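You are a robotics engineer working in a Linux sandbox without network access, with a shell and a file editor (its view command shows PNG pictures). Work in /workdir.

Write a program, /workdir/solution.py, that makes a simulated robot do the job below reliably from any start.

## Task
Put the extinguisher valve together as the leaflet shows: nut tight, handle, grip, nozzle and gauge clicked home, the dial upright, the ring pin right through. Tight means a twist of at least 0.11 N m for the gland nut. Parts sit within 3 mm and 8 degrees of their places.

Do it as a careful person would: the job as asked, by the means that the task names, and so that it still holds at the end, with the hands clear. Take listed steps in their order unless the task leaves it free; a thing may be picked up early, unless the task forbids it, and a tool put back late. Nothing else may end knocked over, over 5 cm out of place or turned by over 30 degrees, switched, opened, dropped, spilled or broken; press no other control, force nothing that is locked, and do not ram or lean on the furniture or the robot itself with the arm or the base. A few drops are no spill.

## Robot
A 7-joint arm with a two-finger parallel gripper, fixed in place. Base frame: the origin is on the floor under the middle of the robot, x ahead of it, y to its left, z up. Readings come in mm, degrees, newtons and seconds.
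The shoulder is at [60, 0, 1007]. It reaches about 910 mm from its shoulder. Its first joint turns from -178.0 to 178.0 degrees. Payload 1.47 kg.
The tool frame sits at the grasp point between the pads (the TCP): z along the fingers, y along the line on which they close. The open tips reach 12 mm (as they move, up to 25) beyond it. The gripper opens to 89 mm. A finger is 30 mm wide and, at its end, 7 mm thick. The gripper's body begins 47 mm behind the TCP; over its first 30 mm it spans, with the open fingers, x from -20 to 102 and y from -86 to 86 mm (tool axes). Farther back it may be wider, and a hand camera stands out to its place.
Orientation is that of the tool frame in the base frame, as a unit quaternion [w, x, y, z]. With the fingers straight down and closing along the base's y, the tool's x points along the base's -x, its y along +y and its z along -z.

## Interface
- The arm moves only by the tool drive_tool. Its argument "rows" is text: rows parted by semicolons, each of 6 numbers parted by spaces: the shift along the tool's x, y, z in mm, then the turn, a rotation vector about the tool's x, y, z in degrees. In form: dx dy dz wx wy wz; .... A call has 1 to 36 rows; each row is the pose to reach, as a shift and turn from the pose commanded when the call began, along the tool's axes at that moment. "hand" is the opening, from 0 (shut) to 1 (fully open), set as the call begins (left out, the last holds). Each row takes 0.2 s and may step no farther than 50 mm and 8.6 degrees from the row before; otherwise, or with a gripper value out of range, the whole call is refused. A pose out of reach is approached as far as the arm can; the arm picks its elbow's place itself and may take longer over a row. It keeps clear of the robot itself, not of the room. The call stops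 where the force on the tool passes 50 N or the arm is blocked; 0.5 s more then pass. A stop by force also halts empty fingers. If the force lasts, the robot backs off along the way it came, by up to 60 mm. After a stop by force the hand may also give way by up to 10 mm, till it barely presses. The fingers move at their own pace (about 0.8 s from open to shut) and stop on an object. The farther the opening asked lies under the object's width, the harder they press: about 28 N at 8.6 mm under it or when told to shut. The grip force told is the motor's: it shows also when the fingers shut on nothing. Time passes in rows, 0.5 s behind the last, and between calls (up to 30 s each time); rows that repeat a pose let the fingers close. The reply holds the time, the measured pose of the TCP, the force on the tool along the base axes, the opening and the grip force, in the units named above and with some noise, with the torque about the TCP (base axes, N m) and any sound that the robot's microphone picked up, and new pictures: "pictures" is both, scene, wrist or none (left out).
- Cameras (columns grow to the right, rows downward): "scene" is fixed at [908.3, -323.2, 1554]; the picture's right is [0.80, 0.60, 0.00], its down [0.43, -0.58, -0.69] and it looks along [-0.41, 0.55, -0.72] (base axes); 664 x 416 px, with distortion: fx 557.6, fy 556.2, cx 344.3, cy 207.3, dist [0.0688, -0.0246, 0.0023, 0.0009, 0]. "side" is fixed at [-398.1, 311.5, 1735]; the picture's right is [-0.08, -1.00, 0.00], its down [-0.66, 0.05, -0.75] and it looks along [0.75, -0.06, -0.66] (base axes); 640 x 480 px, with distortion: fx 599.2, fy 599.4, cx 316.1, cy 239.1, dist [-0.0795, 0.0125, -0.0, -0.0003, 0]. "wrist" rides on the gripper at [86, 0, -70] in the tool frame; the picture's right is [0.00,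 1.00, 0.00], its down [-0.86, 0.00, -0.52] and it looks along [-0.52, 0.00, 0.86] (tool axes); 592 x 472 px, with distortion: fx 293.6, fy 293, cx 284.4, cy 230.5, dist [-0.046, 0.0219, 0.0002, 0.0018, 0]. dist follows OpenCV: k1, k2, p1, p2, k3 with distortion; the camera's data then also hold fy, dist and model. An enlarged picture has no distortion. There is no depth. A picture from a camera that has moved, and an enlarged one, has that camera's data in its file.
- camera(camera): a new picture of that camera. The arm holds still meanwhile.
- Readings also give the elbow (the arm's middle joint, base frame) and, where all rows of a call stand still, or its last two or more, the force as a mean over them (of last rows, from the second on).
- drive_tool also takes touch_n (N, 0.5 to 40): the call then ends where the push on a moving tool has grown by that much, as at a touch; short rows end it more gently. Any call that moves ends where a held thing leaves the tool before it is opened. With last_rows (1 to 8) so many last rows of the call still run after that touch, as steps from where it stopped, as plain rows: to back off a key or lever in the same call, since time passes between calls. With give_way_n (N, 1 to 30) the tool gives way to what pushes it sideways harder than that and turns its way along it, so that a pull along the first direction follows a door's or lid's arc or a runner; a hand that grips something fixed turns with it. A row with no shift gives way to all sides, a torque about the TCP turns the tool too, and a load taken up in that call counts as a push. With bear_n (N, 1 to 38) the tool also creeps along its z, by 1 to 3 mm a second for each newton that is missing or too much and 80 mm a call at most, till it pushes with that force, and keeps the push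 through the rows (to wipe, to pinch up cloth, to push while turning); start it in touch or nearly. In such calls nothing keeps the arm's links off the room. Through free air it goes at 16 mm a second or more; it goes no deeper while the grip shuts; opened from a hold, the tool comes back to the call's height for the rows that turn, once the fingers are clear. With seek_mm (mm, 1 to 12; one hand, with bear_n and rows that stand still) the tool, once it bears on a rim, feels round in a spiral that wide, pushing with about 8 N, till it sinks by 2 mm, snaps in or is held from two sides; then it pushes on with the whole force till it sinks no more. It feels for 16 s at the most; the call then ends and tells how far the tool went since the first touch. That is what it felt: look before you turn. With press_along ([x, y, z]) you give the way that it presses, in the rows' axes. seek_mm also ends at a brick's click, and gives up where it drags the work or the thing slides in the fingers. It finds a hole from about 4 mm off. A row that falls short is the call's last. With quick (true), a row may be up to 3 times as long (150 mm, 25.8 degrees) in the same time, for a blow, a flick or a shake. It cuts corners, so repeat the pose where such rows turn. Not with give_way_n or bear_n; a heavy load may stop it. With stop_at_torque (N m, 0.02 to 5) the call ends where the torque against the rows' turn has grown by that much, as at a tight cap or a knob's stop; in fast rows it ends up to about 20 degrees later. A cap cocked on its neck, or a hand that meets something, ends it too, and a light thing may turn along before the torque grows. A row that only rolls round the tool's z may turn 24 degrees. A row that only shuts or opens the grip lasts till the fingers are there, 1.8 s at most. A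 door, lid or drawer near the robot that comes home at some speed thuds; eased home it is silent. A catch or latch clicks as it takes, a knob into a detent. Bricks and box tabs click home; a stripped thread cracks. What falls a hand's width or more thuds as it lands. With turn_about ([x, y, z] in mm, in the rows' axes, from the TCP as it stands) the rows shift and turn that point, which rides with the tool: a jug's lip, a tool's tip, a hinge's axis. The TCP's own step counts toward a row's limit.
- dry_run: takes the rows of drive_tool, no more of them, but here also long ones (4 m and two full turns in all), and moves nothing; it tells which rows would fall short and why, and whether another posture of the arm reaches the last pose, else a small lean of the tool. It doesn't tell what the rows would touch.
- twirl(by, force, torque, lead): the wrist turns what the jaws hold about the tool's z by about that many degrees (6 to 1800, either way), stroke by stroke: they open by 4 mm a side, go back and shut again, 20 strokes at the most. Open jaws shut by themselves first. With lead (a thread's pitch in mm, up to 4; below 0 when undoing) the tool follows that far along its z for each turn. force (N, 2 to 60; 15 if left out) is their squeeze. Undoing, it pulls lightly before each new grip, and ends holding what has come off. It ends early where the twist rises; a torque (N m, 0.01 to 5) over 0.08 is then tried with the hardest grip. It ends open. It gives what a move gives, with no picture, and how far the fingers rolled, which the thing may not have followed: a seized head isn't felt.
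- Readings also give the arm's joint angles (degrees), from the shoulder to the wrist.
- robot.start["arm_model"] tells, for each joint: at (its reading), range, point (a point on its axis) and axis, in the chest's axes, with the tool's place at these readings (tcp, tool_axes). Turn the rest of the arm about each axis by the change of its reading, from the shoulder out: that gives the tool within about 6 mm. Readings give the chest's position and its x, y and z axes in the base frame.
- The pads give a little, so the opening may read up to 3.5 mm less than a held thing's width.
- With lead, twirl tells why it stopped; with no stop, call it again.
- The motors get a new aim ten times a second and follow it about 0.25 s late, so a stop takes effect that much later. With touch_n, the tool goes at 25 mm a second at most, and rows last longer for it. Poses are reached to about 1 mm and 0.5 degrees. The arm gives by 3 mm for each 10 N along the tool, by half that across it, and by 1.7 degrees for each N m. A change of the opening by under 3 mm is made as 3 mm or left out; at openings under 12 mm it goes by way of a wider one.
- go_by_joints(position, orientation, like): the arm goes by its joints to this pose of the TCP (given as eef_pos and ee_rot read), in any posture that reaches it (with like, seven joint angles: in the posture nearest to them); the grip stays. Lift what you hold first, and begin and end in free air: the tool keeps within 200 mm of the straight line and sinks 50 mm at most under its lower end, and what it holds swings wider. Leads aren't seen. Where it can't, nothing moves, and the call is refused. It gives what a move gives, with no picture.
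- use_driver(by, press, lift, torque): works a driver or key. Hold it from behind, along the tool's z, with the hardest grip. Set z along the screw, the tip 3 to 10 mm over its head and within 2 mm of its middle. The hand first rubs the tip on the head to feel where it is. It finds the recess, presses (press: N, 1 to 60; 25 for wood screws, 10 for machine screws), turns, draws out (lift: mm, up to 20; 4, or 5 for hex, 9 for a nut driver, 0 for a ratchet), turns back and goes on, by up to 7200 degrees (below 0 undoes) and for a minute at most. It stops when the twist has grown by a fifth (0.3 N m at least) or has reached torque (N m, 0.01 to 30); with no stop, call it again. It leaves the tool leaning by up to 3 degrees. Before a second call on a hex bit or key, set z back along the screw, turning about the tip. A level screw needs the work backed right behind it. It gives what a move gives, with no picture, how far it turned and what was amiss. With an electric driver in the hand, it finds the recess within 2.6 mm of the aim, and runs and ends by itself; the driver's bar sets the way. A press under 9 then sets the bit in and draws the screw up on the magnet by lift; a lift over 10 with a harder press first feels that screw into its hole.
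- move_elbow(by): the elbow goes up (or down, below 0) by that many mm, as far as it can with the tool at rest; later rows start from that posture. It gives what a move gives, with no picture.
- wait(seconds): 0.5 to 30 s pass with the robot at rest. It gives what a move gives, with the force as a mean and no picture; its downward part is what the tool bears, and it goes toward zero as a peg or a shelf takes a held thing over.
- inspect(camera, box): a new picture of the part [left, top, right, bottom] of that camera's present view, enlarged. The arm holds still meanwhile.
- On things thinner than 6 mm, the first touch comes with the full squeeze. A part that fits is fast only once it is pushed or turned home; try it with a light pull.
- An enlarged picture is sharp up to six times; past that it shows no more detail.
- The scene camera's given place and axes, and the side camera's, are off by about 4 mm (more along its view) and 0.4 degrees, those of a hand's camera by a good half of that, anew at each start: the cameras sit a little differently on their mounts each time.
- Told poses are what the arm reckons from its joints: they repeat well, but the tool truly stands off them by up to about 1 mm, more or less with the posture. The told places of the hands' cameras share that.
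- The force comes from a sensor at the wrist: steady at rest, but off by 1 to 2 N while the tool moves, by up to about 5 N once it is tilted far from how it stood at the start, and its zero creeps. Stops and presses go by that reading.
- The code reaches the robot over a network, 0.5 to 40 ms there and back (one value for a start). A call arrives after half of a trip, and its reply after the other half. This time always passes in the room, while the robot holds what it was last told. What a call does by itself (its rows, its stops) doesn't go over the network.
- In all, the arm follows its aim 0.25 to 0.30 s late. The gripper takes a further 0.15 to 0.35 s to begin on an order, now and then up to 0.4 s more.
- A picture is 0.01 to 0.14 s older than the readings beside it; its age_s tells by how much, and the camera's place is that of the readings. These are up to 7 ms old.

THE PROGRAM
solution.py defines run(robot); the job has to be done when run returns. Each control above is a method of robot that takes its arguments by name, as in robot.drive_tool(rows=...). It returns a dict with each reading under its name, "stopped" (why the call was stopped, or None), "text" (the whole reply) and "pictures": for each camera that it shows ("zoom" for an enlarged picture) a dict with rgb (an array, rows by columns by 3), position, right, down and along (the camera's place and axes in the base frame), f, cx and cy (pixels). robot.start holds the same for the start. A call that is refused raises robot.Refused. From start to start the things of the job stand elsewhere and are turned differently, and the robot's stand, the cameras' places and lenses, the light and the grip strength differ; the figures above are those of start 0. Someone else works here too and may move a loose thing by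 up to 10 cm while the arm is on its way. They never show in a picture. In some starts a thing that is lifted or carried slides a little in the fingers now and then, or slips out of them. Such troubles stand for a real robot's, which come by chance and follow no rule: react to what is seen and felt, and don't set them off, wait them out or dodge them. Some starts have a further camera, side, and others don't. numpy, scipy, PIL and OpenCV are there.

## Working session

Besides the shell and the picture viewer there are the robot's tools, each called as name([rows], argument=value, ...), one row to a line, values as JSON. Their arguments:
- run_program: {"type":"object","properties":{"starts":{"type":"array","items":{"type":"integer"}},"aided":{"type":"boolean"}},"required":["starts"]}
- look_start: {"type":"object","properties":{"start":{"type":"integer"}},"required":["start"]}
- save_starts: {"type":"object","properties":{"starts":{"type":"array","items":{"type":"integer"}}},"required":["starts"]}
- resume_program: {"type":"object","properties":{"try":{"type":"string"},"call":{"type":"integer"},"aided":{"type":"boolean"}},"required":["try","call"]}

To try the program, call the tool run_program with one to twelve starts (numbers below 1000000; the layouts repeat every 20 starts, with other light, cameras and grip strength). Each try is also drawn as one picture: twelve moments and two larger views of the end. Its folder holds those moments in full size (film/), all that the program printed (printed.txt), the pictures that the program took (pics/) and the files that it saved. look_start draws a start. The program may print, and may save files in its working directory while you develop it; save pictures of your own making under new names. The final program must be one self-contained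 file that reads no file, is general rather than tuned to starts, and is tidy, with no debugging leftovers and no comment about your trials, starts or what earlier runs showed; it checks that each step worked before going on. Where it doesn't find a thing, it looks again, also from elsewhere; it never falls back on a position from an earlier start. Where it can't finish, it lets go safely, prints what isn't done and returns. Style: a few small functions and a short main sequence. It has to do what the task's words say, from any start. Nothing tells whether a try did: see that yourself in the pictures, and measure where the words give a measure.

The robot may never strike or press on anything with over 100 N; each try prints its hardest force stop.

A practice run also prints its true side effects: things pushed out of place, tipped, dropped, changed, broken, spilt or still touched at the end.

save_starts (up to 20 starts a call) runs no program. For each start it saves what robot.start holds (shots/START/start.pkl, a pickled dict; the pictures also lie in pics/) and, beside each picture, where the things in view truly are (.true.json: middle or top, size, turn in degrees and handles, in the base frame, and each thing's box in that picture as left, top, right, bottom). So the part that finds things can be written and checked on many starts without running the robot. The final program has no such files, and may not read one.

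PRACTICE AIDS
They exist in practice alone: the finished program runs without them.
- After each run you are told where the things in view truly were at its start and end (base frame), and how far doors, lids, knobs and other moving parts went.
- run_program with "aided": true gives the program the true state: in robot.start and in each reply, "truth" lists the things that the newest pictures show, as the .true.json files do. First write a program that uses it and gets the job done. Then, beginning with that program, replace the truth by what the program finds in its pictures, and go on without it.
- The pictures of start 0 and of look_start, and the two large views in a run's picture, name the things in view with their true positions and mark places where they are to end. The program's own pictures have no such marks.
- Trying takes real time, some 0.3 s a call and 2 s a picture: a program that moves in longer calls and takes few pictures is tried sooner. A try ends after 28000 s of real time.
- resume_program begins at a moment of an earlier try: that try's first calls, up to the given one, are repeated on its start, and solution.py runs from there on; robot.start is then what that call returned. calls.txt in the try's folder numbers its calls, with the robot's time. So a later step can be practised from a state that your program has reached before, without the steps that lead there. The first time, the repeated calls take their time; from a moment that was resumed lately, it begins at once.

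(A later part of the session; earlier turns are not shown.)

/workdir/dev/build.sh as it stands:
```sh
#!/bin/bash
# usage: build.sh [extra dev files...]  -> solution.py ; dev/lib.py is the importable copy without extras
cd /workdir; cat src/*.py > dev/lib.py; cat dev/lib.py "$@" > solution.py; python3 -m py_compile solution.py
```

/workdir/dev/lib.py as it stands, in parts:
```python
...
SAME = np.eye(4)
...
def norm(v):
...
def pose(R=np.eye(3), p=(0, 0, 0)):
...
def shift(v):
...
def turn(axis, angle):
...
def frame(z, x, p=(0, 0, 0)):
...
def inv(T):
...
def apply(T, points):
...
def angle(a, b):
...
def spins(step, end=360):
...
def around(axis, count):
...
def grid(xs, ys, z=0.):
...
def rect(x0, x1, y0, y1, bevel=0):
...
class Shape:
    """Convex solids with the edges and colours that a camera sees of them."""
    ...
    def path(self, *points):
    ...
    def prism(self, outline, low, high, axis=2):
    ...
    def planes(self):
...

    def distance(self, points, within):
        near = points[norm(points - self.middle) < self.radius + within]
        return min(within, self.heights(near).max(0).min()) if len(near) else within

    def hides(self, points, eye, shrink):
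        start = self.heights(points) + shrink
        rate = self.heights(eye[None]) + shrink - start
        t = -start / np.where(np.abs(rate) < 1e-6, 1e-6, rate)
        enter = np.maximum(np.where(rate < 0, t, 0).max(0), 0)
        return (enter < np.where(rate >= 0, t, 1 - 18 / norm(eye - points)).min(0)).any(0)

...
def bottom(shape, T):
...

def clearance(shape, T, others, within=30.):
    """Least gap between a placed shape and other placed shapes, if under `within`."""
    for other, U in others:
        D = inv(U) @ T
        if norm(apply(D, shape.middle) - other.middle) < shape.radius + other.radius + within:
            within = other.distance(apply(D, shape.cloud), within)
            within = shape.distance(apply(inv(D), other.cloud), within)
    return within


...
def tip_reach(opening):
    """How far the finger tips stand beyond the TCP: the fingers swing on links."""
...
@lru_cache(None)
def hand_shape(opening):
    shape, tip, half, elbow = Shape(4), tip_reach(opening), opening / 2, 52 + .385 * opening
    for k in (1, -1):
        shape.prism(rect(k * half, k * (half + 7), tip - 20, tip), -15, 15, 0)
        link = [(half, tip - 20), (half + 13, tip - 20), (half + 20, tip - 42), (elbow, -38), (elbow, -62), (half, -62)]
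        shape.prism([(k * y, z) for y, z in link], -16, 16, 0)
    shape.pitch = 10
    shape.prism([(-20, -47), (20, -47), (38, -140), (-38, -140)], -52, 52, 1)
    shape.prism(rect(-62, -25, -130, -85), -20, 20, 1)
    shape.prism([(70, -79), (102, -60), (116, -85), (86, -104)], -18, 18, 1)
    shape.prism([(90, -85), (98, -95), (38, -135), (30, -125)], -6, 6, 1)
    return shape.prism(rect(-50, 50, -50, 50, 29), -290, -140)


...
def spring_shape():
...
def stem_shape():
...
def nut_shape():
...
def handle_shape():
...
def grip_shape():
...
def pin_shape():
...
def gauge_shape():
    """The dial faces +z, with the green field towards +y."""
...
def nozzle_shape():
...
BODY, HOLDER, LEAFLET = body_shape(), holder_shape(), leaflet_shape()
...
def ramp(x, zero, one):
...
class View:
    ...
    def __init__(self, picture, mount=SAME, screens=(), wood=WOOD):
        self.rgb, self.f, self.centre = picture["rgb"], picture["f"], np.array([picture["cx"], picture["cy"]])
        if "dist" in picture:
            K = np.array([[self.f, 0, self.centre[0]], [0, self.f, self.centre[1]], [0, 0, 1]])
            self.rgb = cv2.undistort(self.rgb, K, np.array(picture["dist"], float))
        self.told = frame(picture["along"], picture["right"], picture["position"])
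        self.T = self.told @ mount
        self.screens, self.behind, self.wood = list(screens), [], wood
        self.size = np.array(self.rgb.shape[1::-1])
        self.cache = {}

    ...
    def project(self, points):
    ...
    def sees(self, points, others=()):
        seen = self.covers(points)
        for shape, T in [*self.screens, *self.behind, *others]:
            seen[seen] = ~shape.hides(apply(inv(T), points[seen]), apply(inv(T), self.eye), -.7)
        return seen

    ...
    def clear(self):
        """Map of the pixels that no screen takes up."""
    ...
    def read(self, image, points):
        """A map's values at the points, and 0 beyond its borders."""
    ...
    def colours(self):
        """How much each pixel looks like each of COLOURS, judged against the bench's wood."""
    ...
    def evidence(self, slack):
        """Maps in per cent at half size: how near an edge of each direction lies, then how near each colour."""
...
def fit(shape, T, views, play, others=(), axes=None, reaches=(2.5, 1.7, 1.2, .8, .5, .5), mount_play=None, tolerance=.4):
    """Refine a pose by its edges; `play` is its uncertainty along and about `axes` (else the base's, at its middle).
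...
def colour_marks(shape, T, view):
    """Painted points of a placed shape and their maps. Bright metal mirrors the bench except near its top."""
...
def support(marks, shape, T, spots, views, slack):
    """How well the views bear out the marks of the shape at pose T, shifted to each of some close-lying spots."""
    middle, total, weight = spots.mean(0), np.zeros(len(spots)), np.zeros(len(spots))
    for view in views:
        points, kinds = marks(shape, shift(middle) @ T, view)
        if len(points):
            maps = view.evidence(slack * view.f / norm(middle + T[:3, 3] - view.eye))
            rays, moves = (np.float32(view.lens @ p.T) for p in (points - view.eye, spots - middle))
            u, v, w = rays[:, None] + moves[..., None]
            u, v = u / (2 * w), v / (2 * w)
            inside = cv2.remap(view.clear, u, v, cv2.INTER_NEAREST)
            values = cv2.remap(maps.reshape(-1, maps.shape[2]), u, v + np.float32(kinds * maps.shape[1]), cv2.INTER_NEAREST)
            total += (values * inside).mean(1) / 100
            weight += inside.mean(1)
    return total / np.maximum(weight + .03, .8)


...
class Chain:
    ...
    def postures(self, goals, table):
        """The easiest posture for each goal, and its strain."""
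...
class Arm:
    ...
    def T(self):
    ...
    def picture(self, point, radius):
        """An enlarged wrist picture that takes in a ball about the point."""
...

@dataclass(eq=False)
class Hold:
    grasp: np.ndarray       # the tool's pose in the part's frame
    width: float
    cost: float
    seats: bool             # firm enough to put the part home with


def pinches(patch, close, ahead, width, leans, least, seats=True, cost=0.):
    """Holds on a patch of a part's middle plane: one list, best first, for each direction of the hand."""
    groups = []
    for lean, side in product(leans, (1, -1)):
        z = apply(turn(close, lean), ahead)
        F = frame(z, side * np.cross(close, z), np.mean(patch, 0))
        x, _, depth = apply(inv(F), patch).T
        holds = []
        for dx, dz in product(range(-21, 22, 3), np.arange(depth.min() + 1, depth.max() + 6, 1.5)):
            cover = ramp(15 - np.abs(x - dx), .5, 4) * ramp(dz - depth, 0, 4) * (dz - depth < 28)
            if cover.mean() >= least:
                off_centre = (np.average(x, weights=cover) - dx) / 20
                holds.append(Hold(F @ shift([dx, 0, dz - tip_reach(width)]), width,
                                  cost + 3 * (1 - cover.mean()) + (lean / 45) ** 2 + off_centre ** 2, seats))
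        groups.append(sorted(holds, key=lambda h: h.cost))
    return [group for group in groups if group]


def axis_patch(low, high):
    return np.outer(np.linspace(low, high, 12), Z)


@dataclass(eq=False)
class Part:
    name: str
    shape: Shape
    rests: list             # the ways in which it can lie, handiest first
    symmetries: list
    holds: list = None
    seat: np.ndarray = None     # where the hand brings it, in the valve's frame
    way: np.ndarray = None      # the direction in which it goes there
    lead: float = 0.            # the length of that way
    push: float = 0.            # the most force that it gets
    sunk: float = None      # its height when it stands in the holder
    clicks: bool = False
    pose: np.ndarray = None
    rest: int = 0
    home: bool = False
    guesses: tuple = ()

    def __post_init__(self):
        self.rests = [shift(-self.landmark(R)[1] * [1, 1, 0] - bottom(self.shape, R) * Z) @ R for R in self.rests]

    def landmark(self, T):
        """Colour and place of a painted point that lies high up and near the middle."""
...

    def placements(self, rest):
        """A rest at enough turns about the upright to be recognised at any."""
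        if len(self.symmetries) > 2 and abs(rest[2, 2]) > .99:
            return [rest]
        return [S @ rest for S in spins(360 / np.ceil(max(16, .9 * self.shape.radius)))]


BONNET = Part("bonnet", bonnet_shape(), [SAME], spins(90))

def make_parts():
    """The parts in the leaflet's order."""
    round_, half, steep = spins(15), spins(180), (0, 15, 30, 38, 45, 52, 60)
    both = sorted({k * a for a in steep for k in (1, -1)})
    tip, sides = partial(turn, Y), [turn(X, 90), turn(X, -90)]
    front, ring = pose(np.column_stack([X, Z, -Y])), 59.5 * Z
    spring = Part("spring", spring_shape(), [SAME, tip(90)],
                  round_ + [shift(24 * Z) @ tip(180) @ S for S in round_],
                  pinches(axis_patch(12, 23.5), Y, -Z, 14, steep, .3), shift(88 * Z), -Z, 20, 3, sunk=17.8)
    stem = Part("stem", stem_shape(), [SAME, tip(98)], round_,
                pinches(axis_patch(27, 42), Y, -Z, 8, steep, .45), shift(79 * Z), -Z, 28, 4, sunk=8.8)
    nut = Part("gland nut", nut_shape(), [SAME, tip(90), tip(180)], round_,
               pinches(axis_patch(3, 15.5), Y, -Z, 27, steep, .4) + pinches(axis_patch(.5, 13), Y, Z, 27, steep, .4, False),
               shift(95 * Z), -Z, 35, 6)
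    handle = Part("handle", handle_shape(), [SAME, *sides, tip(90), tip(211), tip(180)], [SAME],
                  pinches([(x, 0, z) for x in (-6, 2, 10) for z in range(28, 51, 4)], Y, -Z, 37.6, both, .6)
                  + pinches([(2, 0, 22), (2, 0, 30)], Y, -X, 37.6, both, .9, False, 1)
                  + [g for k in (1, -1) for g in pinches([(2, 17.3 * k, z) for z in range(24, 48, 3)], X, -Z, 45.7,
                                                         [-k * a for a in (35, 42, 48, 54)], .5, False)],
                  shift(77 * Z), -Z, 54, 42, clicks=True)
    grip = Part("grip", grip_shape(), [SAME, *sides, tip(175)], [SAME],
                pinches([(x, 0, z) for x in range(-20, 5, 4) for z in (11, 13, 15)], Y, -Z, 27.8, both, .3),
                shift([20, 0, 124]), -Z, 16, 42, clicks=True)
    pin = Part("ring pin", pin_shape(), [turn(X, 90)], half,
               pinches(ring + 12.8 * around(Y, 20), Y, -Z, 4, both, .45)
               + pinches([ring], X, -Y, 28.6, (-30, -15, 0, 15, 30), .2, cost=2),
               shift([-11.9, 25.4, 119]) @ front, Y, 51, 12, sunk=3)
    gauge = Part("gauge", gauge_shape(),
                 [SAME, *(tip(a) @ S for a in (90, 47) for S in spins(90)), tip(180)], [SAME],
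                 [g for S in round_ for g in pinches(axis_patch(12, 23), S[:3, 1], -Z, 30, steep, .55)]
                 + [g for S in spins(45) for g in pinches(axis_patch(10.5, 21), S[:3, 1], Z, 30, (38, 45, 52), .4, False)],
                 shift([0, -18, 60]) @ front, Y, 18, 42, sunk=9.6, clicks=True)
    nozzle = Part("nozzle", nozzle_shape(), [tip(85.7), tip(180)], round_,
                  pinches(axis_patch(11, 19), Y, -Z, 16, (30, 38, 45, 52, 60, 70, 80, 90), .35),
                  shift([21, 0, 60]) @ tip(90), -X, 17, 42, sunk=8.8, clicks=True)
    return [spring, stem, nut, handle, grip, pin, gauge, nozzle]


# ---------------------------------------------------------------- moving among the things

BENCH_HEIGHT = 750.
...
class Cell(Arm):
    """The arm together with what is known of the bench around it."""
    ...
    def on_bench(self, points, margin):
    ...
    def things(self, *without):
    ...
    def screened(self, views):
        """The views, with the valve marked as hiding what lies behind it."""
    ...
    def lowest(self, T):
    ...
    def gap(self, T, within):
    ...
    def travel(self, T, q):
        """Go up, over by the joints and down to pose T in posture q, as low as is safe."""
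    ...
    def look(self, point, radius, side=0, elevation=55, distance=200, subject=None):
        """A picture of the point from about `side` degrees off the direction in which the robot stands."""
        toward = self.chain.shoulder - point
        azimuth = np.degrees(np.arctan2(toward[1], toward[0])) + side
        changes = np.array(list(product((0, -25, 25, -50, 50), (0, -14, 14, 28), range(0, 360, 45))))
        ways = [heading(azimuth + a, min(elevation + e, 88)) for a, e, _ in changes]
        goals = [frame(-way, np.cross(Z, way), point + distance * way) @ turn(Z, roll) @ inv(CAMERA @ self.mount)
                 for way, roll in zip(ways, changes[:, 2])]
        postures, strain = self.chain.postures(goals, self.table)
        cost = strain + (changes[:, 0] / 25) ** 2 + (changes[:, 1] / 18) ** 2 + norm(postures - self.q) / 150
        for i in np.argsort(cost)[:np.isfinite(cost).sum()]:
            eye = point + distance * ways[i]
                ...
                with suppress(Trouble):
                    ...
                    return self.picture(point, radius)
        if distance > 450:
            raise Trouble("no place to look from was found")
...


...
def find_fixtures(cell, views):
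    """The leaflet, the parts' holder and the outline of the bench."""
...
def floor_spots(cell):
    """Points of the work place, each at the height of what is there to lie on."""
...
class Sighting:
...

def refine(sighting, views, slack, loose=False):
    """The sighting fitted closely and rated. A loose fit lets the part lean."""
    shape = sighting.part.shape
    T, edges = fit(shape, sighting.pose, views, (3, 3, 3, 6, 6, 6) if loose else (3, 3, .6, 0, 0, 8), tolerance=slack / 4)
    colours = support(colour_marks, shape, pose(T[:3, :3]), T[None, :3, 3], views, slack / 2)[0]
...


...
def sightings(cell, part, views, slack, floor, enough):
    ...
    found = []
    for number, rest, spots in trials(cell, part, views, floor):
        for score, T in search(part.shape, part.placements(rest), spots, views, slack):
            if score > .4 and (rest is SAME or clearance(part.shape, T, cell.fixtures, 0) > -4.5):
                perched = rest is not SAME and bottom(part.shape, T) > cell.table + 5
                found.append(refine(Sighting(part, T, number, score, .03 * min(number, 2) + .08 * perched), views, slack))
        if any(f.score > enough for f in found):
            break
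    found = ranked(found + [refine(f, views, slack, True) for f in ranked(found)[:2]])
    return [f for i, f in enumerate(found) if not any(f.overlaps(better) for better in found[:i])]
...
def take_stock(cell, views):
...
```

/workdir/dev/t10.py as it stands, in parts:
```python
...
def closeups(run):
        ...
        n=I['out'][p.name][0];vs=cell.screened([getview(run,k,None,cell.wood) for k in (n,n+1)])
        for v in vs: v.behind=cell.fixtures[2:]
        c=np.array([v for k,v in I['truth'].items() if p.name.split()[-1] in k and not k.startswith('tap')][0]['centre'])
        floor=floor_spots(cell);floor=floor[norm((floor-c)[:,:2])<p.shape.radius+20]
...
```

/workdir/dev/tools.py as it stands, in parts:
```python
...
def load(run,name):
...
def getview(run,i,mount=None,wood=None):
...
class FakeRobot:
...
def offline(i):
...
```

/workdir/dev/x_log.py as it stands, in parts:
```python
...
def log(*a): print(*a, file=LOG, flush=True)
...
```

View /workdir/v/a.png

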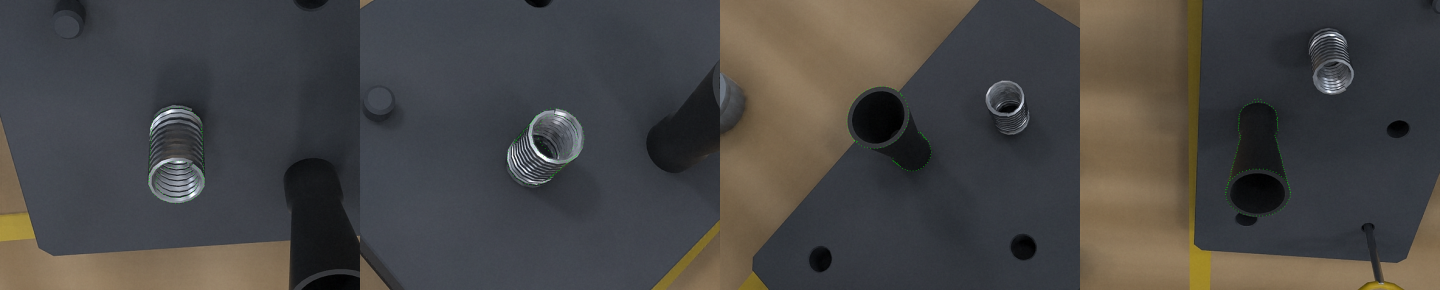

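```bash
cd /workdir; export OMP_NUM_THREADS=1 OPENBLAS_NUM_THREADS=1; cat > /tmp/q.py <<'E'
import sys; sys.path.insert(0,'/workdir/dev')
from t10 import *
def rel(v,pts,wood):
    pts=pts[v.sees(pts)]
    if len(pts)<2: return None
    u=np.rint(v.project(pts)[0]).astype(int);c=np.median(v.rgb[u[:,1],u[:,0]],0);r,g,b=np.log((c+2)/(wood+2));return b-r,g
for run in [(17,21),(18,23),(18,24),(18,28),(18,33),(18,36)]:
    cell,I=closeups(run);H=cell.fixtures[2][1];o={'hold':[],'jig':[],'wood':[]}
    for k in range(5,33):
        v=getview(run,k,None,cell.wood)
        for n,p in (('hold',apply(H,grid((-15,0,15),range(-70,71,10),18))),('jig',apply(cell.valve,grid((-42,42),(-20,0,20,30),10))),('wood',apply(cell.valve,grid(range(-200,250,30),(-120,-70,90,130),0)))):
            x=rel(v,p,cell.wood)
            if x: o[n].append(x)
    print(run,cell.wood,{n:np.percentile(x,[0,50,100],axis=0).T.round(2).tolist() for n,x in o.items()})
E
python3 /tmp/q.py; grep -c . runs/017_start21/log.txt; grep WRONG runs/01[78]*/log.txt
```

```text
(17, 21) [119. 101.  77.] {'hold': [[0.57, 0.58, 0.62], [-0.7, -0.54, -0.4]], 'jig': [[1.04, 1.14, 1.21], [-0.52, -0.37, -0.3]], 'wood': [[-0.08, -0.0, 0.62], [-0.69, -0.07, 0.19]]}
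(18, 23) [107.  88.  61.] {'hold': [[0.57, 0.59, 0.62], [-0.72, -0.6, -0.51]], 'jig': [[0.94, 1.11, 1.17], [-0.56, -0.42, -0.31]], 'wood': [[-0.1, -0.01, 0.14], [-0.3, -0.11, 0.1]]}
(18, 24) [109.  95.  70.] {'hold': [[0.57, 0.6, 0.62], [-0.46, -0.42, -0.34]], 'jig': [[0.97, 1.15, 1.19], [-0.45, -0.32, -0.22]], 'wood': [[-0.06, 0.01, 0.6], [-0.55, 0.07, 0.18]]}
(18, 28) [135. 108.  75.] {'hold': [[0.58, 0.59, 0.61], [-0.68, -0.57, -0.44]], 'jig': [[0.99, 1.14, 1.16], [-0.54, -0.44, -0.36]], 'wood': [[-0.08, 0.0, 0.3], [-0.38, -0.03, 0.06]]}
(18, 33) [117.  98.  70.] {'hold': [[0.56, 0.58, 0.6], [-0.81, -0.59, -0.51]], 'jig': [[1.02, 1.15, 1.2], [-0.62, -0.46, -0.42]], 'wood': [[-0.06, 0.0, 0.12], [-0.23, -0.07, 0.06]]}
(18, 36) [115.  95.  68.] {'hold': [[0.6, 0.62, 0.65], [-0.67, -0.45, -0.36]], 'jig': [[0.53, 1.11, 1.17], [-0.56, -0.22, -0.13]], 'wood': [[-0.07, 0.03, 0.08], [-0.23, 0.02, 0.34]]}
94
```

```bash
cd /workdir; export OMP_NUM_THREADS=1 OPENBLAS_NUM_THREADS=1; cat > /tmp/q.py <<'E'
import sys; sys.path.insert(0,'/workdir/dev')
from t10 import *
run=(17,21);cell,I=closeups(run)
for p in (cell.parts[0],cell.parts[-1]):
    n=I['out'][p.name][0];vs=cell.screened([getview(run,k,None,cell.wood) for k in (n,n+1)])
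    for v in vs:
        pts,k=colour_marks(p.shape,p.pose,v);u=np.rint(v.project(pts)[0]).astype(int);c=v.rgb[u[:,1],u[:,0]]
        print(p.name,v.f,len(pts),np.median(c,0),np.array([m[u[:,1],u[:,0]].mean() for m in v.colours()]),v.clear.mean(),v.read(v.clear,pts).mean(),v.read(v.evidence(12)[k[0]],pts).mean(), v.evidence(12).shape, v.clear.shape)
E
python3 /tmp/q.py
```

```text
spring 1273.4 8 [ 96.5  99.5 107.5] [0.   0.   0.   0.   0.37 0.63 0.  ] 0.9898932545991369 1.0 100.0 (15, 238, 296) (238, 296)
spring 1282.2 8 [104.5 109.  118. ] [0.   0.   0.   0.   0.25 0.75 0.  ] 0.9906313876902112 1.0 100.0 (15, 238, 296) (238, 296)
nozzle 912.9 14 [21.  22.  24.5] [0. 0. 0. 0. 1. 0. 0.] 0.9905746082216671 1.0 100.0 (15, 238, 296) (238, 296)
nozzle 917.9 16 [21.  23.5 25. ] [0.   0.   0.   0.   0.77 0.   0.14] 0.9871678401090166 1.0 95.3125 (15, 238, 296) (238, 296)
```

```bash
cd /workdir; export OMP_NUM_THREADS=1 OPENBLAS_NUM_THREADS=1; cat > dev/ed.py <<'E'
def sub(f,a,b,n=1):
    import glob
    f=glob.glob('/workdir/src/%s*'%f)[0] if len(str(f))<3 else f
    s=open(f).read(); assert s.count(a)>=1,(f,a); open(f,'w').write(s.replace(a,b) if n==0 else s.replace(a,b,n))
def cut(f,a,b,new):
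    import glob
    f=glob.glob('/workdir/src/%s*'%f)[0] if len(str(f))<3 else f
    s=open(f).read(); i=s.index(a); j=s.index(b,i+1) if b else len(s); open(f,'w').write(s[:i]+new+s[j:])
E
PYTHONPATH=dev python3 - <<'E'
from ed import *
sub(3,'self.screens, self.behind, self.wood = list(screens), [], wood','self.screens, self.wood = list(screens), wood')
sub(3,'[*self.screens, *self.behind, *others]','[*self.screens, *others]')
sub(7,'''        for view in views:
            view.behind = cell.fixtures[2:]
''','')
sub(7,'def refine(sighting, views, slack, loose=False):','def refine(cell, sighting, views, slack, loose=False):')
sub(7,'''    shape = sighting.part.shape
    T, edges = fit(shape, sighting.pose, views, (3, 3, 3, 6, 6, 6) if loose else (3, 3, .6, 0, 0, 8), tolerance=slack / 4)''',
'''    shape, play = sighting.part.shape, (3, 3, 3, 6, 6, 6) if loose else (3, 3, .6, 0, 0, 8)
    T, edges = fit(shape, sighting.pose, views, play, cell.fixtures[2:], tolerance=slack / 4)''')
sub(7,'refine(Sighting(','refine(cell, Sighting(');sub(7,'refine(f, views','refine(cell, f, views')
sub('dev/t10.py','        for v in vs: v.behind=cell.fixtures[2:]\n','')
# soft cost for hidden views
cut(6,'        for i in np.argsort(cost)[:np.isfinite(cost).sum()]:','        if distance > 450','''        for shape, U in self.things(subject) if subject else ():
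            cost += 4 * shape.hides(apply(inv(U), point + distance * np.array(ways)), apply(inv(U), point), -4)
        for i in np.argsort(cost)[:np.isfinite(cost).sum()]:
            if self.lowest(goals[i]) > 50 and self.gap(goals[i], 25) >= 25:
                with suppress(Trouble):
                    self.travel(goals[i], postures[i])
                    return self.picture(point, radius)
''')
cut(1,'    def distance(self','    def hides','''    def distances(self, points, moves, within):
        """Least distance to the points, up to `within`, after each of some moves of them all."""
        reach = within + norm(moves).max()
        heights = self.heights(points[norm(points - self.middle) < self.radius + reach])
        solids, near = np.nonzero(heights.max(0) < reach)
        rises = self.planes[..., :3] @ moves.T.astype(np.float32)
        return (heights[:, solids, near, None] + rises[:, solids]).max(0).min(0, initial=within)

''')
cut(1,'def clearance(',None,'''def clearances(shape, T, moves, others, within):
    """Least gap, up to `within`, between other placed shapes and a placed shape after each of some moves."""
    gaps = np.full(len(moves), float(within))
    for other, U in others:
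        D = inv(U) @ T
        if norm(apply(D, shape.middle) - other.middle) < shape.radius + other.radius + within + norm(moves).max():
            gaps = np.minimum(gaps, other.distances(apply(D, shape.cloud), moves @ U[:3, :3], within))
            gaps = np.minimum(gaps, shape.distances(apply(inv(D), other.cloud), -moves @ T[:3, :3], within))
    return gaps


def clearance(shape, T, others, within=30.):
    return clearances(shape, T, np.zeros((1, 3)), others, within)[0]
''')
cut(5,'@dataclass(eq=False)\nclass Hold','def axis_patch','''@dataclass(eq=False)
class Holds:
    """Holds on a part that share the direction of the hand."""
    grasp: np.ndarray       # the tool's pose in the part's frame
    shifts: np.ndarray      # from there to each hold, along the tool's axes
    costs: np.ndarray
    width: float
    seats: bool             # firm enough to put the part home with

    def fitted(self, shape):
        """Those of the holds in which nothing but the pads touches the part."""
        hand = hand_shape(self.width + 1.5)
        free = clearances(hand, self.grasp, self.shifts @ self.grasp[:3, :3].T, [(shape, SAME)], 1) > 0
        return replace(self, shifts=self.shifts[free], costs=self.costs[free])


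def pinches(patch, close, ahead, width, leans, least, seats=True, cost=0.):
    """Holds whose pads cover at least that share of a patch of the part's middle plane."""
    groups = []
    for lean, side in product(leans, (1, -1)):
        z = apply(turn(close, lean), ahead)
        F = frame(z, side * np.cross(close, z), np.mean(patch, 0))
        x, _, depth = apply(inv(F), patch).T
        dx, dz = grid(range(-21, 22, 3), np.arange(depth.min() + 1, depth.max() + 6, 1.5)).T[:2, :, None]
        cover = ramp(15 - np.abs(x - dx), .5, 4) * ramp(dz - depth, 0, 4) * (dz - depth < 28)
        off_centre = (cover * (x - dx)).sum(1) / (20 * cover.sum(1) + 1e-6)
        costs, firm = cost + 3 * (1 - cover.mean(1)) + (lean / 45) ** 2 + off_centre ** 2, cover.mean(1) >= least
        groups.append(Holds(F @ shift(-tip_reach(width) * Z), (dx * X + dz * Z)[firm], costs[firm], width, seats))
    return [group for group in groups if len(group.costs)]


''')
sub(5,'    holds: list = None','    holds: list = ()')
sub(5,'''@ R for R in self.rests]
''','''@ R for R in self.rests]
        self.holds = [group for group in (group.fitted(self.shape) for group in self.holds) if len(group.costs)]
''')
E
cat > src/8_plan.py <<'E'


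# ---------------------------------------------------------------- choosing holds

MARGIN = 9      # how much wider than a part the fingers open


@dataclass(eq=False)
class Plan:
    """One hold, with the part's pose and the arm's posture where it is taken and where it is brought."""
    cost: float
    grasp: np.ndarray
    width: float
    poses: list
    postures: list


class Site:
    """How easily each of a part's holds can be had while the part is at some pose."""

    def __init__(self, cell, part, T):
        self.cell, self.part, self.rated = cell, part, {}
        self.poses = np.array([T @ S for S in part.symmetries])
        goals = np.array([self.poses @ group.grasp for group in part.holds])
        self.strain, self.postures = np.full(goals.shape[:2], np.inf), np.zeros((*goals.shape[:2], 7))
        downward = goals[..., 2, 2] < .1
        if downward.any():
            self.postures[downward], self.strain[downward] = cell.chain.postures(goals[downward], cell.table)

    def rate(self, number):
        """Costs of a group's holds for each of the part's equivalent poses."""
        if number not in self.rated:
            group, strain = self.part.holds[number], self.strain[number]
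            costs = self.rated[number] = np.full((len(strain), len(group.costs)), np.inf)
            for i in np.argsort(strain):
                T = self.poses[i] @ group.grasp
                moves = group.shifts @ T[:3, :3].T
                low = bottom(hand_shape(group.width), T) + moves[:, 2] - self.cell.table
                if strain[i] < costs.min() + 1 and low.max() > 0:
                    gaps = clearances(hand_shape(group.width + MARGIN), T, moves, self.cell.things(self.part), 8)
                    crowding = 4 * ramp(low, 3, 0) + 4 * ramp(gaps, 3, .8) + ramp(gaps, 8, 3)
                    costs[i] = np.where((low > 0) & (gaps > .8), strain[i] + crowding, np.inf)
        return self.rated[number]


def best_hold(here, there, seating):
    """The cheapest Plan that takes the part from one site to the other, or None."""
    groups, best = here.part.holds, None
    bounds = here.strain.min(1) + there.strain.min(1) + [g.costs.min() if g.seats or not seating else np.inf for g in groups]
    for n in np.argsort(bounds):
        if bounds[n] >= (best.cost if best else np.inf):
            break
        costs = groups[n].costs + here.rate(n).min(0) + there.rate(n).min(0)
        k = costs.argmin()
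        if costs[k] < (best.cost if best else np.inf):
            ends = [(site, site.rate(n)[:, k].argmin()) for site in (here, there)]
            best = Plan(costs[k], groups[n].grasp @ shift(groups[n].shifts[k]), groups[n].width,
                        [site.poses[i] for site, i in ends], [site.postures[n, i] for site, i in ends])
    return best


def free_spots(cell, part):
    """Places on the bench to set the part down at: the roomiest within easy reach first."""
    spots = apply(cell.valve, grid(range(-260, 281, 20), range(-180, 141, 20)))
    spots = spots[cell.on_bench(spots, part.shape.radius + 12)]
    clouds = [apply(T, shape.cloud[::4]) for shape, T in cell.things(part)]
    room = np.min([norm(spots[:, None, :2] - cloud[:, :2]).min(1) for cloud in clouds], 0) - part.shape.radius
    cost = ((norm((spots - cell.chain.shoulder)[:, :2]) - 520) / 110) ** 2 + 4 * ramp(room, 80, 0)
    floor, chosen = floor_spots(cell), []
    for i in np.argsort(cost):
        level = floor[norm(floor - spots[i]).argmin()]
        if room[i] > 5 and norm(level - spots[i]) < 4 and all(norm(spots[i] - other) > 90 for other in chosen):
            chosen.append(spots[i])
    return chosen[:4]


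def best_stopover(cell, part, here, seat):
    """A Plan that sets the part down in a handier way, its cost including the way on to the seat; or None."""
    best = None
    for rest in part.rests:
        for spot in free_spots(cell, part):
            for T in part.placements(rest, 12):
                site = Site(cell, part, shift(spot - apply(T, part.shape.middle) * [1, 1, 0]) @ T)
                plan = best_hold(here, site, False)
                if plan:
                    onward = best_hold(site, seat, True)
                    plan.cost += onward.cost if onward else 40
                    best = plan if not best or plan.cost < best.cost else best
            if best and best.cost < 22:
                return best
        if best:
            return best
E
PYTHONPATH=dev python3 - <<'E'
from ed import *
cut(5,'    def placements(','\n\nBONNET','''    def placements(self, rest, count):
        """A rest at so many turns about the upright, unless they are all alike."""
        return [rest] if len(self.symmetries) > 2 and abs(rest[2, 2]) > .99 else [S @ rest for S in spins(360 / count)]
''')
sub(7,'part.placements(rest)','part.placements(rest, max(16, int(part.shape.radius)))')
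E
cat > dev/t11.py <<'E'
import sys,time; sys.path.insert(0,'/workdir/dev')
from tools import *
from lib import *
import os
def stocked(i):
    f=f'/workdir/v/stock{i}.pkl'
    if not os.path.exists(f):
        cell,vs,truth=offline(i);find_fixtures(cell,vs);take_stock(cell,vs);d={}
        for p in cell.parts:
            c=[v for k,v in truth.items() if p.name.split()[-1] in k and not k.startswith('tap')][0]['centre']
            g=min(p.guesses,key=lambda g:norm(g.middle-c));d[p.name]=g.pose,g.rest
        pickle.dump(dict(parts=d,valve=cell.valve,outline=cell.outline,fixtures=[T for _,T in cell.fixtures],strangers=[T for _,T in cell.strangers]),open(f,'wb'))
    I=pickle.load(open(f,'rb'));cell=Cell(FakeRobot(i));cell.valve,cell.outline=I['valve'],I['outline']
    cell.fixtures=list(zip((BODY,LEAFLET,HOLDER),I['fixtures']));cell.strangers=[(BONNET.shape,T) for T in I['strangers']]
    for p in cell.parts: p.pose,p.rest=I['parts'][p.name]
    return cell
def desc(pl): return '-' if not pl else '%.1f(%d,%d)'%(pl.cost,*[angle((U@pl.grasp)[:3,2],-Z) for U in pl.poses])
if __name__=='__main__':
  for i in map(int,sys.argv[1:]):
    cell=stocked(i);t=time.time();o='%2d'%i
    for p in cell.parts:
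        here,seat=Site(cell,p,p.pose),Site(cell,p,cell.valve@p.seat)
        pl=best_hold(here,seat,True);o+='|%s %s'%(p.name.split()[-1][:3],desc(pl))
        if not pl or pl.cost>12: o+=' S'+desc(best_stopover(cell,p,here,seat))
        p.pose=cell.valve@p.seat;p.home=True
    print(o,'%ds'%(time.time()-t),flush=True)
E
bash dev/build.sh; (timeout 570 python3 dev/t11.py 0 1 2 3 4 5 6 7 8 9 > /tmp/a.txt 2>&1 &  timeout 570 python3 dev/t11.py 10 11 12 13 14 15 16 17 18 19 > /tmp/b.txt 2>&1; wait); cat /tmp/a.txt /tmp/b.txt
```

```text
 0|spr 2.1(0,0)|ste 4.4(38,38)|nut 0.9(0,0)|han - S1.4(42,48)|gri 1.9(5,0)|pin 3.1(16,89)|gau 1.6(29,69)|noz - S- 14s
 1|spr 1.9(0,0)|ste 3.4(15,15)|nut 0.9(0,0)|han - S1.3(56,35)|gri 1.9(0,0)|pin 2.9(16,90)|gau 2.0(38,80)|noz - S- 12s
 2|spr 1.9(0,0)|ste 3.2(0,0)|nut 0.9(0,0)|han - S0.8(54,35)|gri 3.1(0,0)|pin 2.7(17,89)|gau 2.3(15,77)|noz 7.8(15,20) 4s
 3|spr - S-|ste 3.2(0,0)|nut 2.0(29,30)|han - S-|gri 4.5(1,0)|pin 3.8(37,89)|gau 2.4(30,69)|noz 7.6(15,19) 28s
 4|spr 2.0(0,0)|ste 3.2(2,0)|nut 1.3(5,0)|han - S1.0(47,42)|gri 1.9(0,0)|pin 2.9(14,89)|gau 2.7(44,69)|noz 7.0(15,19) 5s
 5|spr 1.9(0,0)|ste 3.2(0,0)|nut 1.3(0,0)|han - S2.1(42,48)|gri 1.9(0,0)|pin 3.8(29,89)|gau 2.2(29,75)|noz 7.5(15,19) 5s
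 6|spr 2.5(14,15)|ste 3.2(0,0)|nut 0.9(0,0)|han - S2.1(35,54)|gri 3.2(6,0)|pin 4.0(37,89)|gau 4.0(45,79)|noz 7.8(15,20) 5s
 7|spr 1.9(0,0)|ste 3.2(0,0)|nut 1.6(1,0)|han - S1.4(47,42)|gri 2.6(0,0)|pin 4.0(35,89)|gau 2.2(37,80)|noz - S- 13s
 8|spr 1.9(0,0)|ste 3.2(0,0)|nut 0.9(0,0)|han - S1.6(48,42)|gri 3.7(0,0)|pin 2.7(12,89)|gau 6.0(45,79)|noz 8.6(15,20) 4s
 9|spr 1.9(0,0)|ste 3.2(0,0)|nut 0.9(0,0)|han - S-|gri 1.9(0,0)|pin 3.0(16,89)|gau 3.4(44,69)|noz 8.7(15,19) 9s
10|spr 1.9(0,0)|ste 3.2(0,0)|nut 1.4(0,0)|han - S-|gri 3.0(0,0)|pin 4.0(36,90)|gau 2.3(38,80)|noz 7.4(15,20) 8s
11|spr 1.9(0,0)|ste 3.2(0,0)|nut 2.0(15,15)|han - S0.8(55,35)|gri 2.9(5,0)|pin 4.4(58,89)|gau 3.7(38,80)|noz 9.9(6,9) 5s
12|spr - S-|ste 3.2(0,0)|nut 0.9(0,0)|han - S2.0(35,54)|gri 2.4(5,0)|pin 3.5(12,89)|gau 2.0(36,53)|noz - S- 28s
13|spr 1.9(3,0)|ste 3.2(0,0)|nut 1.6(0,0)|han - S0.9(55,35)|gri 1.9(1,0)|pin 3.0(14,90)|gau - S16.4(38,38)|noz 15.5(15,19) S12.2(15,15) 22s
14|spr 1.9(0,0)|ste 3.2(0,0)|nut 1.3(1,0)|han - S-|gri 1.9(0,0)|pin 3.8(28,89)|gau 4.2(44,69)|noz 7.2(15,20) 15s
15|spr 2.0(0,0)|ste 3.4(0,0)|nut 0.9(0,0)|han - S-|gri 1.9(4,0)|pin 3.4(13,89)|gau 2.9(14,75)|noz - S- 24s
16|spr 1.9(0,0)|ste 3.2(0,0)|nut 0.9(0,0)|han - S-|gri 1.9(0,0)|pin 3.8(17,89)|gau 1.8(36,57)|noz 8.1(16,19) 14s
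17|spr 1.9(0,0)|ste 3.4(15,15)|nut 1.3(0,0)|han - S3.1(36,54)|gri 2.6(0,0)|pin 3.6(28,89)|gau 2.8(37,57)|noz - S- 13s
18|spr 2.4(14,14)|ste 3.2(0,0)|nut 1.4(14,15)|han - S3.8(35,54)|gri 6.1(14,15)|pin 2.7(13,89)|gau 3.5(14,75)|noz - S- 13s
19|spr 1.9(4,0)|ste 3.2(0,0)|nut 1.6(0,0)|han - S-|gri 1.9(3,0)|pin 3.1(13,89)|gau 2.0(29,75)|noz - S- 22s
```

```bash
cd /workdir; export OMP_NUM_THREADS=1 OPENBLAS_NUM_THREADS=1; PYTHONPATH=dev python3 - <<'E'
from ed import *
cut(2,'def hand_shape(','    shape.pitch = 10','''def hand_shape(opening, sweep=0):
    """The hand at an opening, with the room that its fingers take to open by `sweep` more."""
    shape, tip = Shape(4), tip_reach(opening)
    inner, outer, elbow = opening / 2, (opening + sweep) / 2, 52 + .385 * (opening + sweep)
    for k in (1, -1):
        shape.prism(rect(k * inner, k * (outer + 7), tip - 20, tip), -15, 15, 0)
        link = [(inner, tip - 20), (outer + 13, tip - 20), (outer + 20, tip - 42), (elbow, -38), (elbow, -62), (inner, -62)]
        shape.prism([(k * y, z) for y, z in link], -16, 16, 0)
''')
sub(8,'hand_shape(group.width + MARGIN)','hand_shape(group.width, MARGIN)')
cut(8,'def best_stopover',None,'''def stopover_sites(cell, part, T, spots):
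    for spot, U in product(spots, part.placements(T, 12)):
        yield Site(cell, part, shift(spot - apply(U, part.shape.middle) * [1, 1, 0] - bottom(part.shape, U) * Z) @ U)


def cheapest(site, goals):
    """The best Plan from a site to one of the goals, its cost including the way on from there; or None."""
    plans = [(best_hold(site, goal, onward == 0), onward) for goal, onward in goals]
    return min((replace(p, cost=p.cost + onward) for p, onward in plans if p), key=lambda p: p.cost, default=None)


def best_stopover(cell, part, here, seat):
    """A Plan that sets the part down so that it can be taken better; or None."""
    spots, known = free_spots(cell, part), [(seat, 0)]
    for T in part.stopovers:
        sites = list(stopover_sites(cell, part, T, spots))
        onward = [cheapest(site, known) for site in sites]
        goals = sorted(((site, 3 + (p.cost if p else 30)) for site, p in zip(sites, onward)), key=lambda g: g[1])
        plan = cheapest(here, goals)
        if plan:
            return plan
        known += goals[:4]
''')
sub(8,'chosen[:4]','chosen[:2]')
cut(5,'def make_parts',None,'''def make_parts():
    """The parts in the leaflet's order."""
    round_, steep, flat = spins(15), (0, 15, 30, 38, 45, 52, 60), (60, 70, 80, 90, 105, 120, 135, 150)
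    both = sorted({k * a for a in steep for k in (1, -1)})
    tip, sides = partial(turn, Y), [turn(X, 90), turn(X, -90)]
    front, ring = pose(np.column_stack([X, Z, -Y])), 59.5 * Z
    spring = Part("spring", spring_shape(), [SAME, tip(90)], round_ + [shift(24 * Z) @ tip(180) @ S for S in round_],
                  pinches(axis_patch(13, 23.5), Y, -Z, 14, steep, .25)
                  + pinches(axis_patch(4, 20), Y, -Z, 14, (80, 90), .3, False),
                  shift(94.5 * Z), -Z, 16, 3, sunk=17.8)
    stem = Part("stem", stem_shape(), [SAME, tip(98)], round_,
                pinches(axis_patch(27, 42), Y, -Z, 8, steep, .15)
                + pinches(axis_patch(10, 16), Y, -Z, 15.8, (80, 90, 100), .5, False),
                shift(79 * Z), -Z, 28, 4, sunk=8.8)
    nut = Part("gland nut", nut_shape(), [SAME, tip(90), tip(180)], round_,
               pinches(axis_patch(3, 15.5), Y, -Z, 27, steep, .4) + pinches(axis_patch(.5, 15.5), Y, -Z, 27, flat, .3, False),
               shift(95 * Z), -Z, 35, 6)
    handle = Part("handle", handle_shape(), [SAME, *sides, tip(211), tip(180), tip(90)], [SAME],
                  pinches([(x, 0, z) for x in (-6, 2, 10) for z in range(28, 51, 4)], Y, -Z, 37.6, both, .6)
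                  + pinches([(x, 0, z) for x in (-6, 2, 10) for z in range(4, 51, 8)], Y, -X, 37.6, both, .25, False, 2)
                  + [g for k in (1, -1) for z, leans in ((24, (35, 42, 48, 54, 70, 90)), (3, (110, 125, 135, 145)))
                     for g in pinches(axis_patch(z, z + 21) + (2, 17.3 * k, 0), X, -Z, 45.7, -k * np.array(leans), .4, False)],
                  shift(77 * Z), -Z, 54, 42, clicks=True)
    grip = Part("grip", grip_shape(), [SAME, *sides, tip(175)], [SAME],
                pinches([(x, 0, z) for x in range(-20, 5, 4) for z in (11, 13, 15)], Y, -Z, 27.8, both, .3)
                + pinches([(x, 0, z) for x in range(-8, 8, 4) for z in (4, 8, 12)], Y, -X, 27.8, both, .3, False, 2)
                + [g for k in (1, -1) for g in pinches(grid(range(-38, -13, 4), (7 * k, 11 * k), 8), Z, -k * Y, 15.8,
                                                       (-30, 0, 30), .4, False, 2)],
                shift([20, 0, 124]), -Z, 16, 42, clicks=True, stopovers=[SAME, turn(X, 42), turn(X, -42), tip(-45), *sides, tip(175)])
    pin = Part("ring pin", pin_shape(), [turn(X, 90)], spins(180),
               pinches(ring + 12.8 * around(Y, 20), Y, -Z, 4, both, .4)
               + [g for k in (1, -1) for g in pinches([ring], X, k * Y, 28.6, (-15, 0, 15), .2, cost=2)],
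               shift([-11.9, 25.4, 119]) @ front, Y, 51, 12, sunk=3)
    gauge = Part("gauge", gauge_shape(), [SAME, *(tip(a) @ S for a in (90, 47) for S in spins(90)), tip(180)], [SAME],
                 [g for S in round_ for g in pinches(axis_patch(12, 23), S[:3, 1], -Z, 30, steep, .55)]
                 + [g for S in spins(30) for g in pinches(axis_patch(10.5, 23), S[:3, 1], -Z, 30, flat[3:], .35, False)],
                 shift([0, -18, 60]) @ front, Y, 18, 42, sunk=9.6, clicks=True, stopovers=[SAME, tip(90)])
    nozzle = Part("nozzle", nozzle_shape(), [tip(85.7), tip(180)], round_,
                  pinches(axis_patch(11, 19), Y, -Z, 16, (45, 52, 60, 65, 70, 75, 80), .3)
                  + pinches(axis_patch(51, 55), Y, -Z, 23, steep[2:] + flat[1:4], .8, False)
                  + pinches(axis_patch(1, 19), Y, Z, 16, steep[2:], .3, False),
                  shift([21, 0, 60]) @ tip(90), -X, 17, 42, sunk=8.8, clicks=True)
    return [spring, stem, nut, handle, grip, pin, gauge, nozzle]
''')
sub(5,'    pose: np.ndarray = None\n','    stopovers: list = None      # the ways in which to set it down, if not its rests\n    pose: np.ndarray = None\n')
sub(5,'        self.holds = [group','        self.stopovers = self.stopovers or self.rests\n        self.holds = [group')
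E
cat > dev/t12.py <<'E'
import sys,time; sys.path.insert(0,'/workdir/dev')
from t11 import *
def route(cell,p):
    seat=Site(cell,p,cell.valve@p.seat);o=''
    for k in range(4):
        here=Site(cell,p,p.pose);pl=best_hold(here,seat,True)
        if pl and (p.name!='gauge' or p.pose[2,2]>.9): return o+desc(pl)
        pl=best_stopover(cell,p,here,seat)
        if not pl: return o+'FAIL'
        U=pl.poses[1];n=int(np.argmin([angle(U[2,:3],r[2,:3]) for r in p.rests]));o+='%s>r%d '%(desc(pl),n)
        if angle(U[2,:3],p.rests[n][2,:3])>15 and len(p.symmetries)<3: U=shift(apply(U,p.shape.middle)*[1,1,0]+cell.table*Z)@frame(Z,U[:3,0])@shift(-p.shape.middle*[1,1,0]);o+='fall '
        p.pose=U
    return o+'LOOP'
if __name__=='__main__':
  rng=np.random.default_rng(int(sys.argv[1]))
  cell=stocked(int(sys.argv[1]))
  for p in cell.parts:
    if len(sys.argv)<3 or p.name.split()[-1] in sys.argv[2:]:
      for n,r in enumerate(p.rests):
        if p.name=='gauge' and n in (2,3,4,6,7,8): continue
        o='';t=time.time()
        for k in range(2):
            while True:
                p.pose=cell.valve@shift([rng.uniform(-200,280),rng.uniform(-170,100),0])@turn(Z,rng.uniform(0,360))@r
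                if clearance(p.shape,p.pose,cell.things(p))>10: break
            o+=' || '+route(cell,p)
        print(p.name,n,o,'%ds'%(time.time()-t),flush=True)
    p.pose=cell.valve@p.seat;p.home=True
E
bash dev/build.sh; (timeout 570 python3 dev/t12.py 2 spring stem nut handle > /tmp/a.txt 2>&1 &  timeout 570 python3 dev/t12.py 2 grip pin gauge nozzle > /tmp/b.txt 2>&1; wait); cat /tmp/a.txt /tmp/b.txt
```

```text
spring 0  || 0.4(0,0) || 1.0(15,15) 1s
spring 1  || 6.4(60,30) || 12.7(0,0)>r0 4.9(60,30) 10s
stem 0  || 33.0(0,0)>r0 33.0(0,0)>r0 33.0(0,0)>r0 33.0(0,0)>r0 LOOP || 33.0(0,0)>r0 33.0(0,0)>r0 33.0(0,0)>r0 33.0(0,0)>r0 LOOP 13s
stem 1  || 37.3(8,8)>r0 37.3(8,8)>r0 37.3(8,8)>r0 37.3(8,8)>r0 LOOP || 45.5(52,45)>r0 33.0(0,0)>r0 33.0(0,0)>r0 33.0(0,0)>r0 LOOP 24s
gland nut 0  || 2.2(0,0) || 2.2(0,0) 3s
gland nut 1  || 10.0(19,20)>r0 3.1(60,30) || 5.2(45,45) 10s
gland nut 2  || 42.0(60,60)>r2 42.0(60,60)>r2 42.0(60,60)>r2 42.0(60,60)>r2 LOOP || 42.9(59,60)>r2 42.0(60,60)>r2 42.0(60,60)>r2 42.0(60,60)>r2 LOOP 71s
handle 0  || 0.5(0,0) || 0.5(0,0) 0s
handle 1  || 5.0(35,54)>r0 0.5(0,0) || 5.9(41,48)>r0 0.5(0,0) 3s
handle 2  || 4.7(48,42)>r0 0.5(0,0) || 5.7(36,54)>r0 0.5(0,0) 3s
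handle 3  || 16.5(72,20)>r1 4.3(55,35)>r0 0.5(0,0) || 19.2(72,20)>r1 4.3(55,35)>r0 0.5(0,0) 8s
handle 4  || 15.2(69,20)>r2 4.3(55,35)>r0 0.5(0,0) || 19.9(35,55)>r1 4.3(55,35)>r0 0.5(0,0) 9s
handle 5  || 3.0(44,44) || 4.3(29,59) 0s
grip 0  || 2.4(0,0) || 3.1(15,15) 0s
grip 1  || 9.0(0,48)>r0 fall 2.4(0,0) || 8.0(0,48)>r0 fall 2.4(0,0) 5s
grip 2  || 8.4(0,48)>r0 fall 2.4(0,0) || 8.0(0,48)>r0 fall 2.4(0,0) 6s
grip 3  || FAIL || FAIL 13s
ring pin 0  || 20.2(0,0)>r0 7.2(0,0) || 8.0(0,0) 1s
gauge 0  || 1.9(30,61) || 1.9(14,79) 0s
gauge 1  || 13.4(0,0)>r1 6.3(60,30)>r0 1.6(15,79) || 14.0(0,0)>r1 6.3(60,30)>r0 1.6(15,79) 31s
gauge 5  || 4.8(32,15)>r0 1.5(15,79) || 4.9(32,15)>r0 1.5(15,79) 12s
gauge 9  || 24.2(59,30)>r1 6.3(60,30)>r0 1.6(15,79) || FAIL 26s
nozzle 0  || 36.7(5,5)>r1 36.2(5,5)>r1 36.2(5,5)>r1 36.2(5,5)>r1 LOOP || 35.9(47,47)>r1 34.0(55,55)>r1 34.0(55,55)>r1 34.0(55,55)>r1 LOOP 76s
nozzle 1  || 37.5(38,56)>r0 34.2(55,55)>r1 34.0(55,55)>r1 34.0(55,55)>r1 LOOP || 37.5(37,56)>r0 34.2(55,55)>r1 34.0(55,55)>r1 34.0(55,55)>r1 LOOP 68s
```

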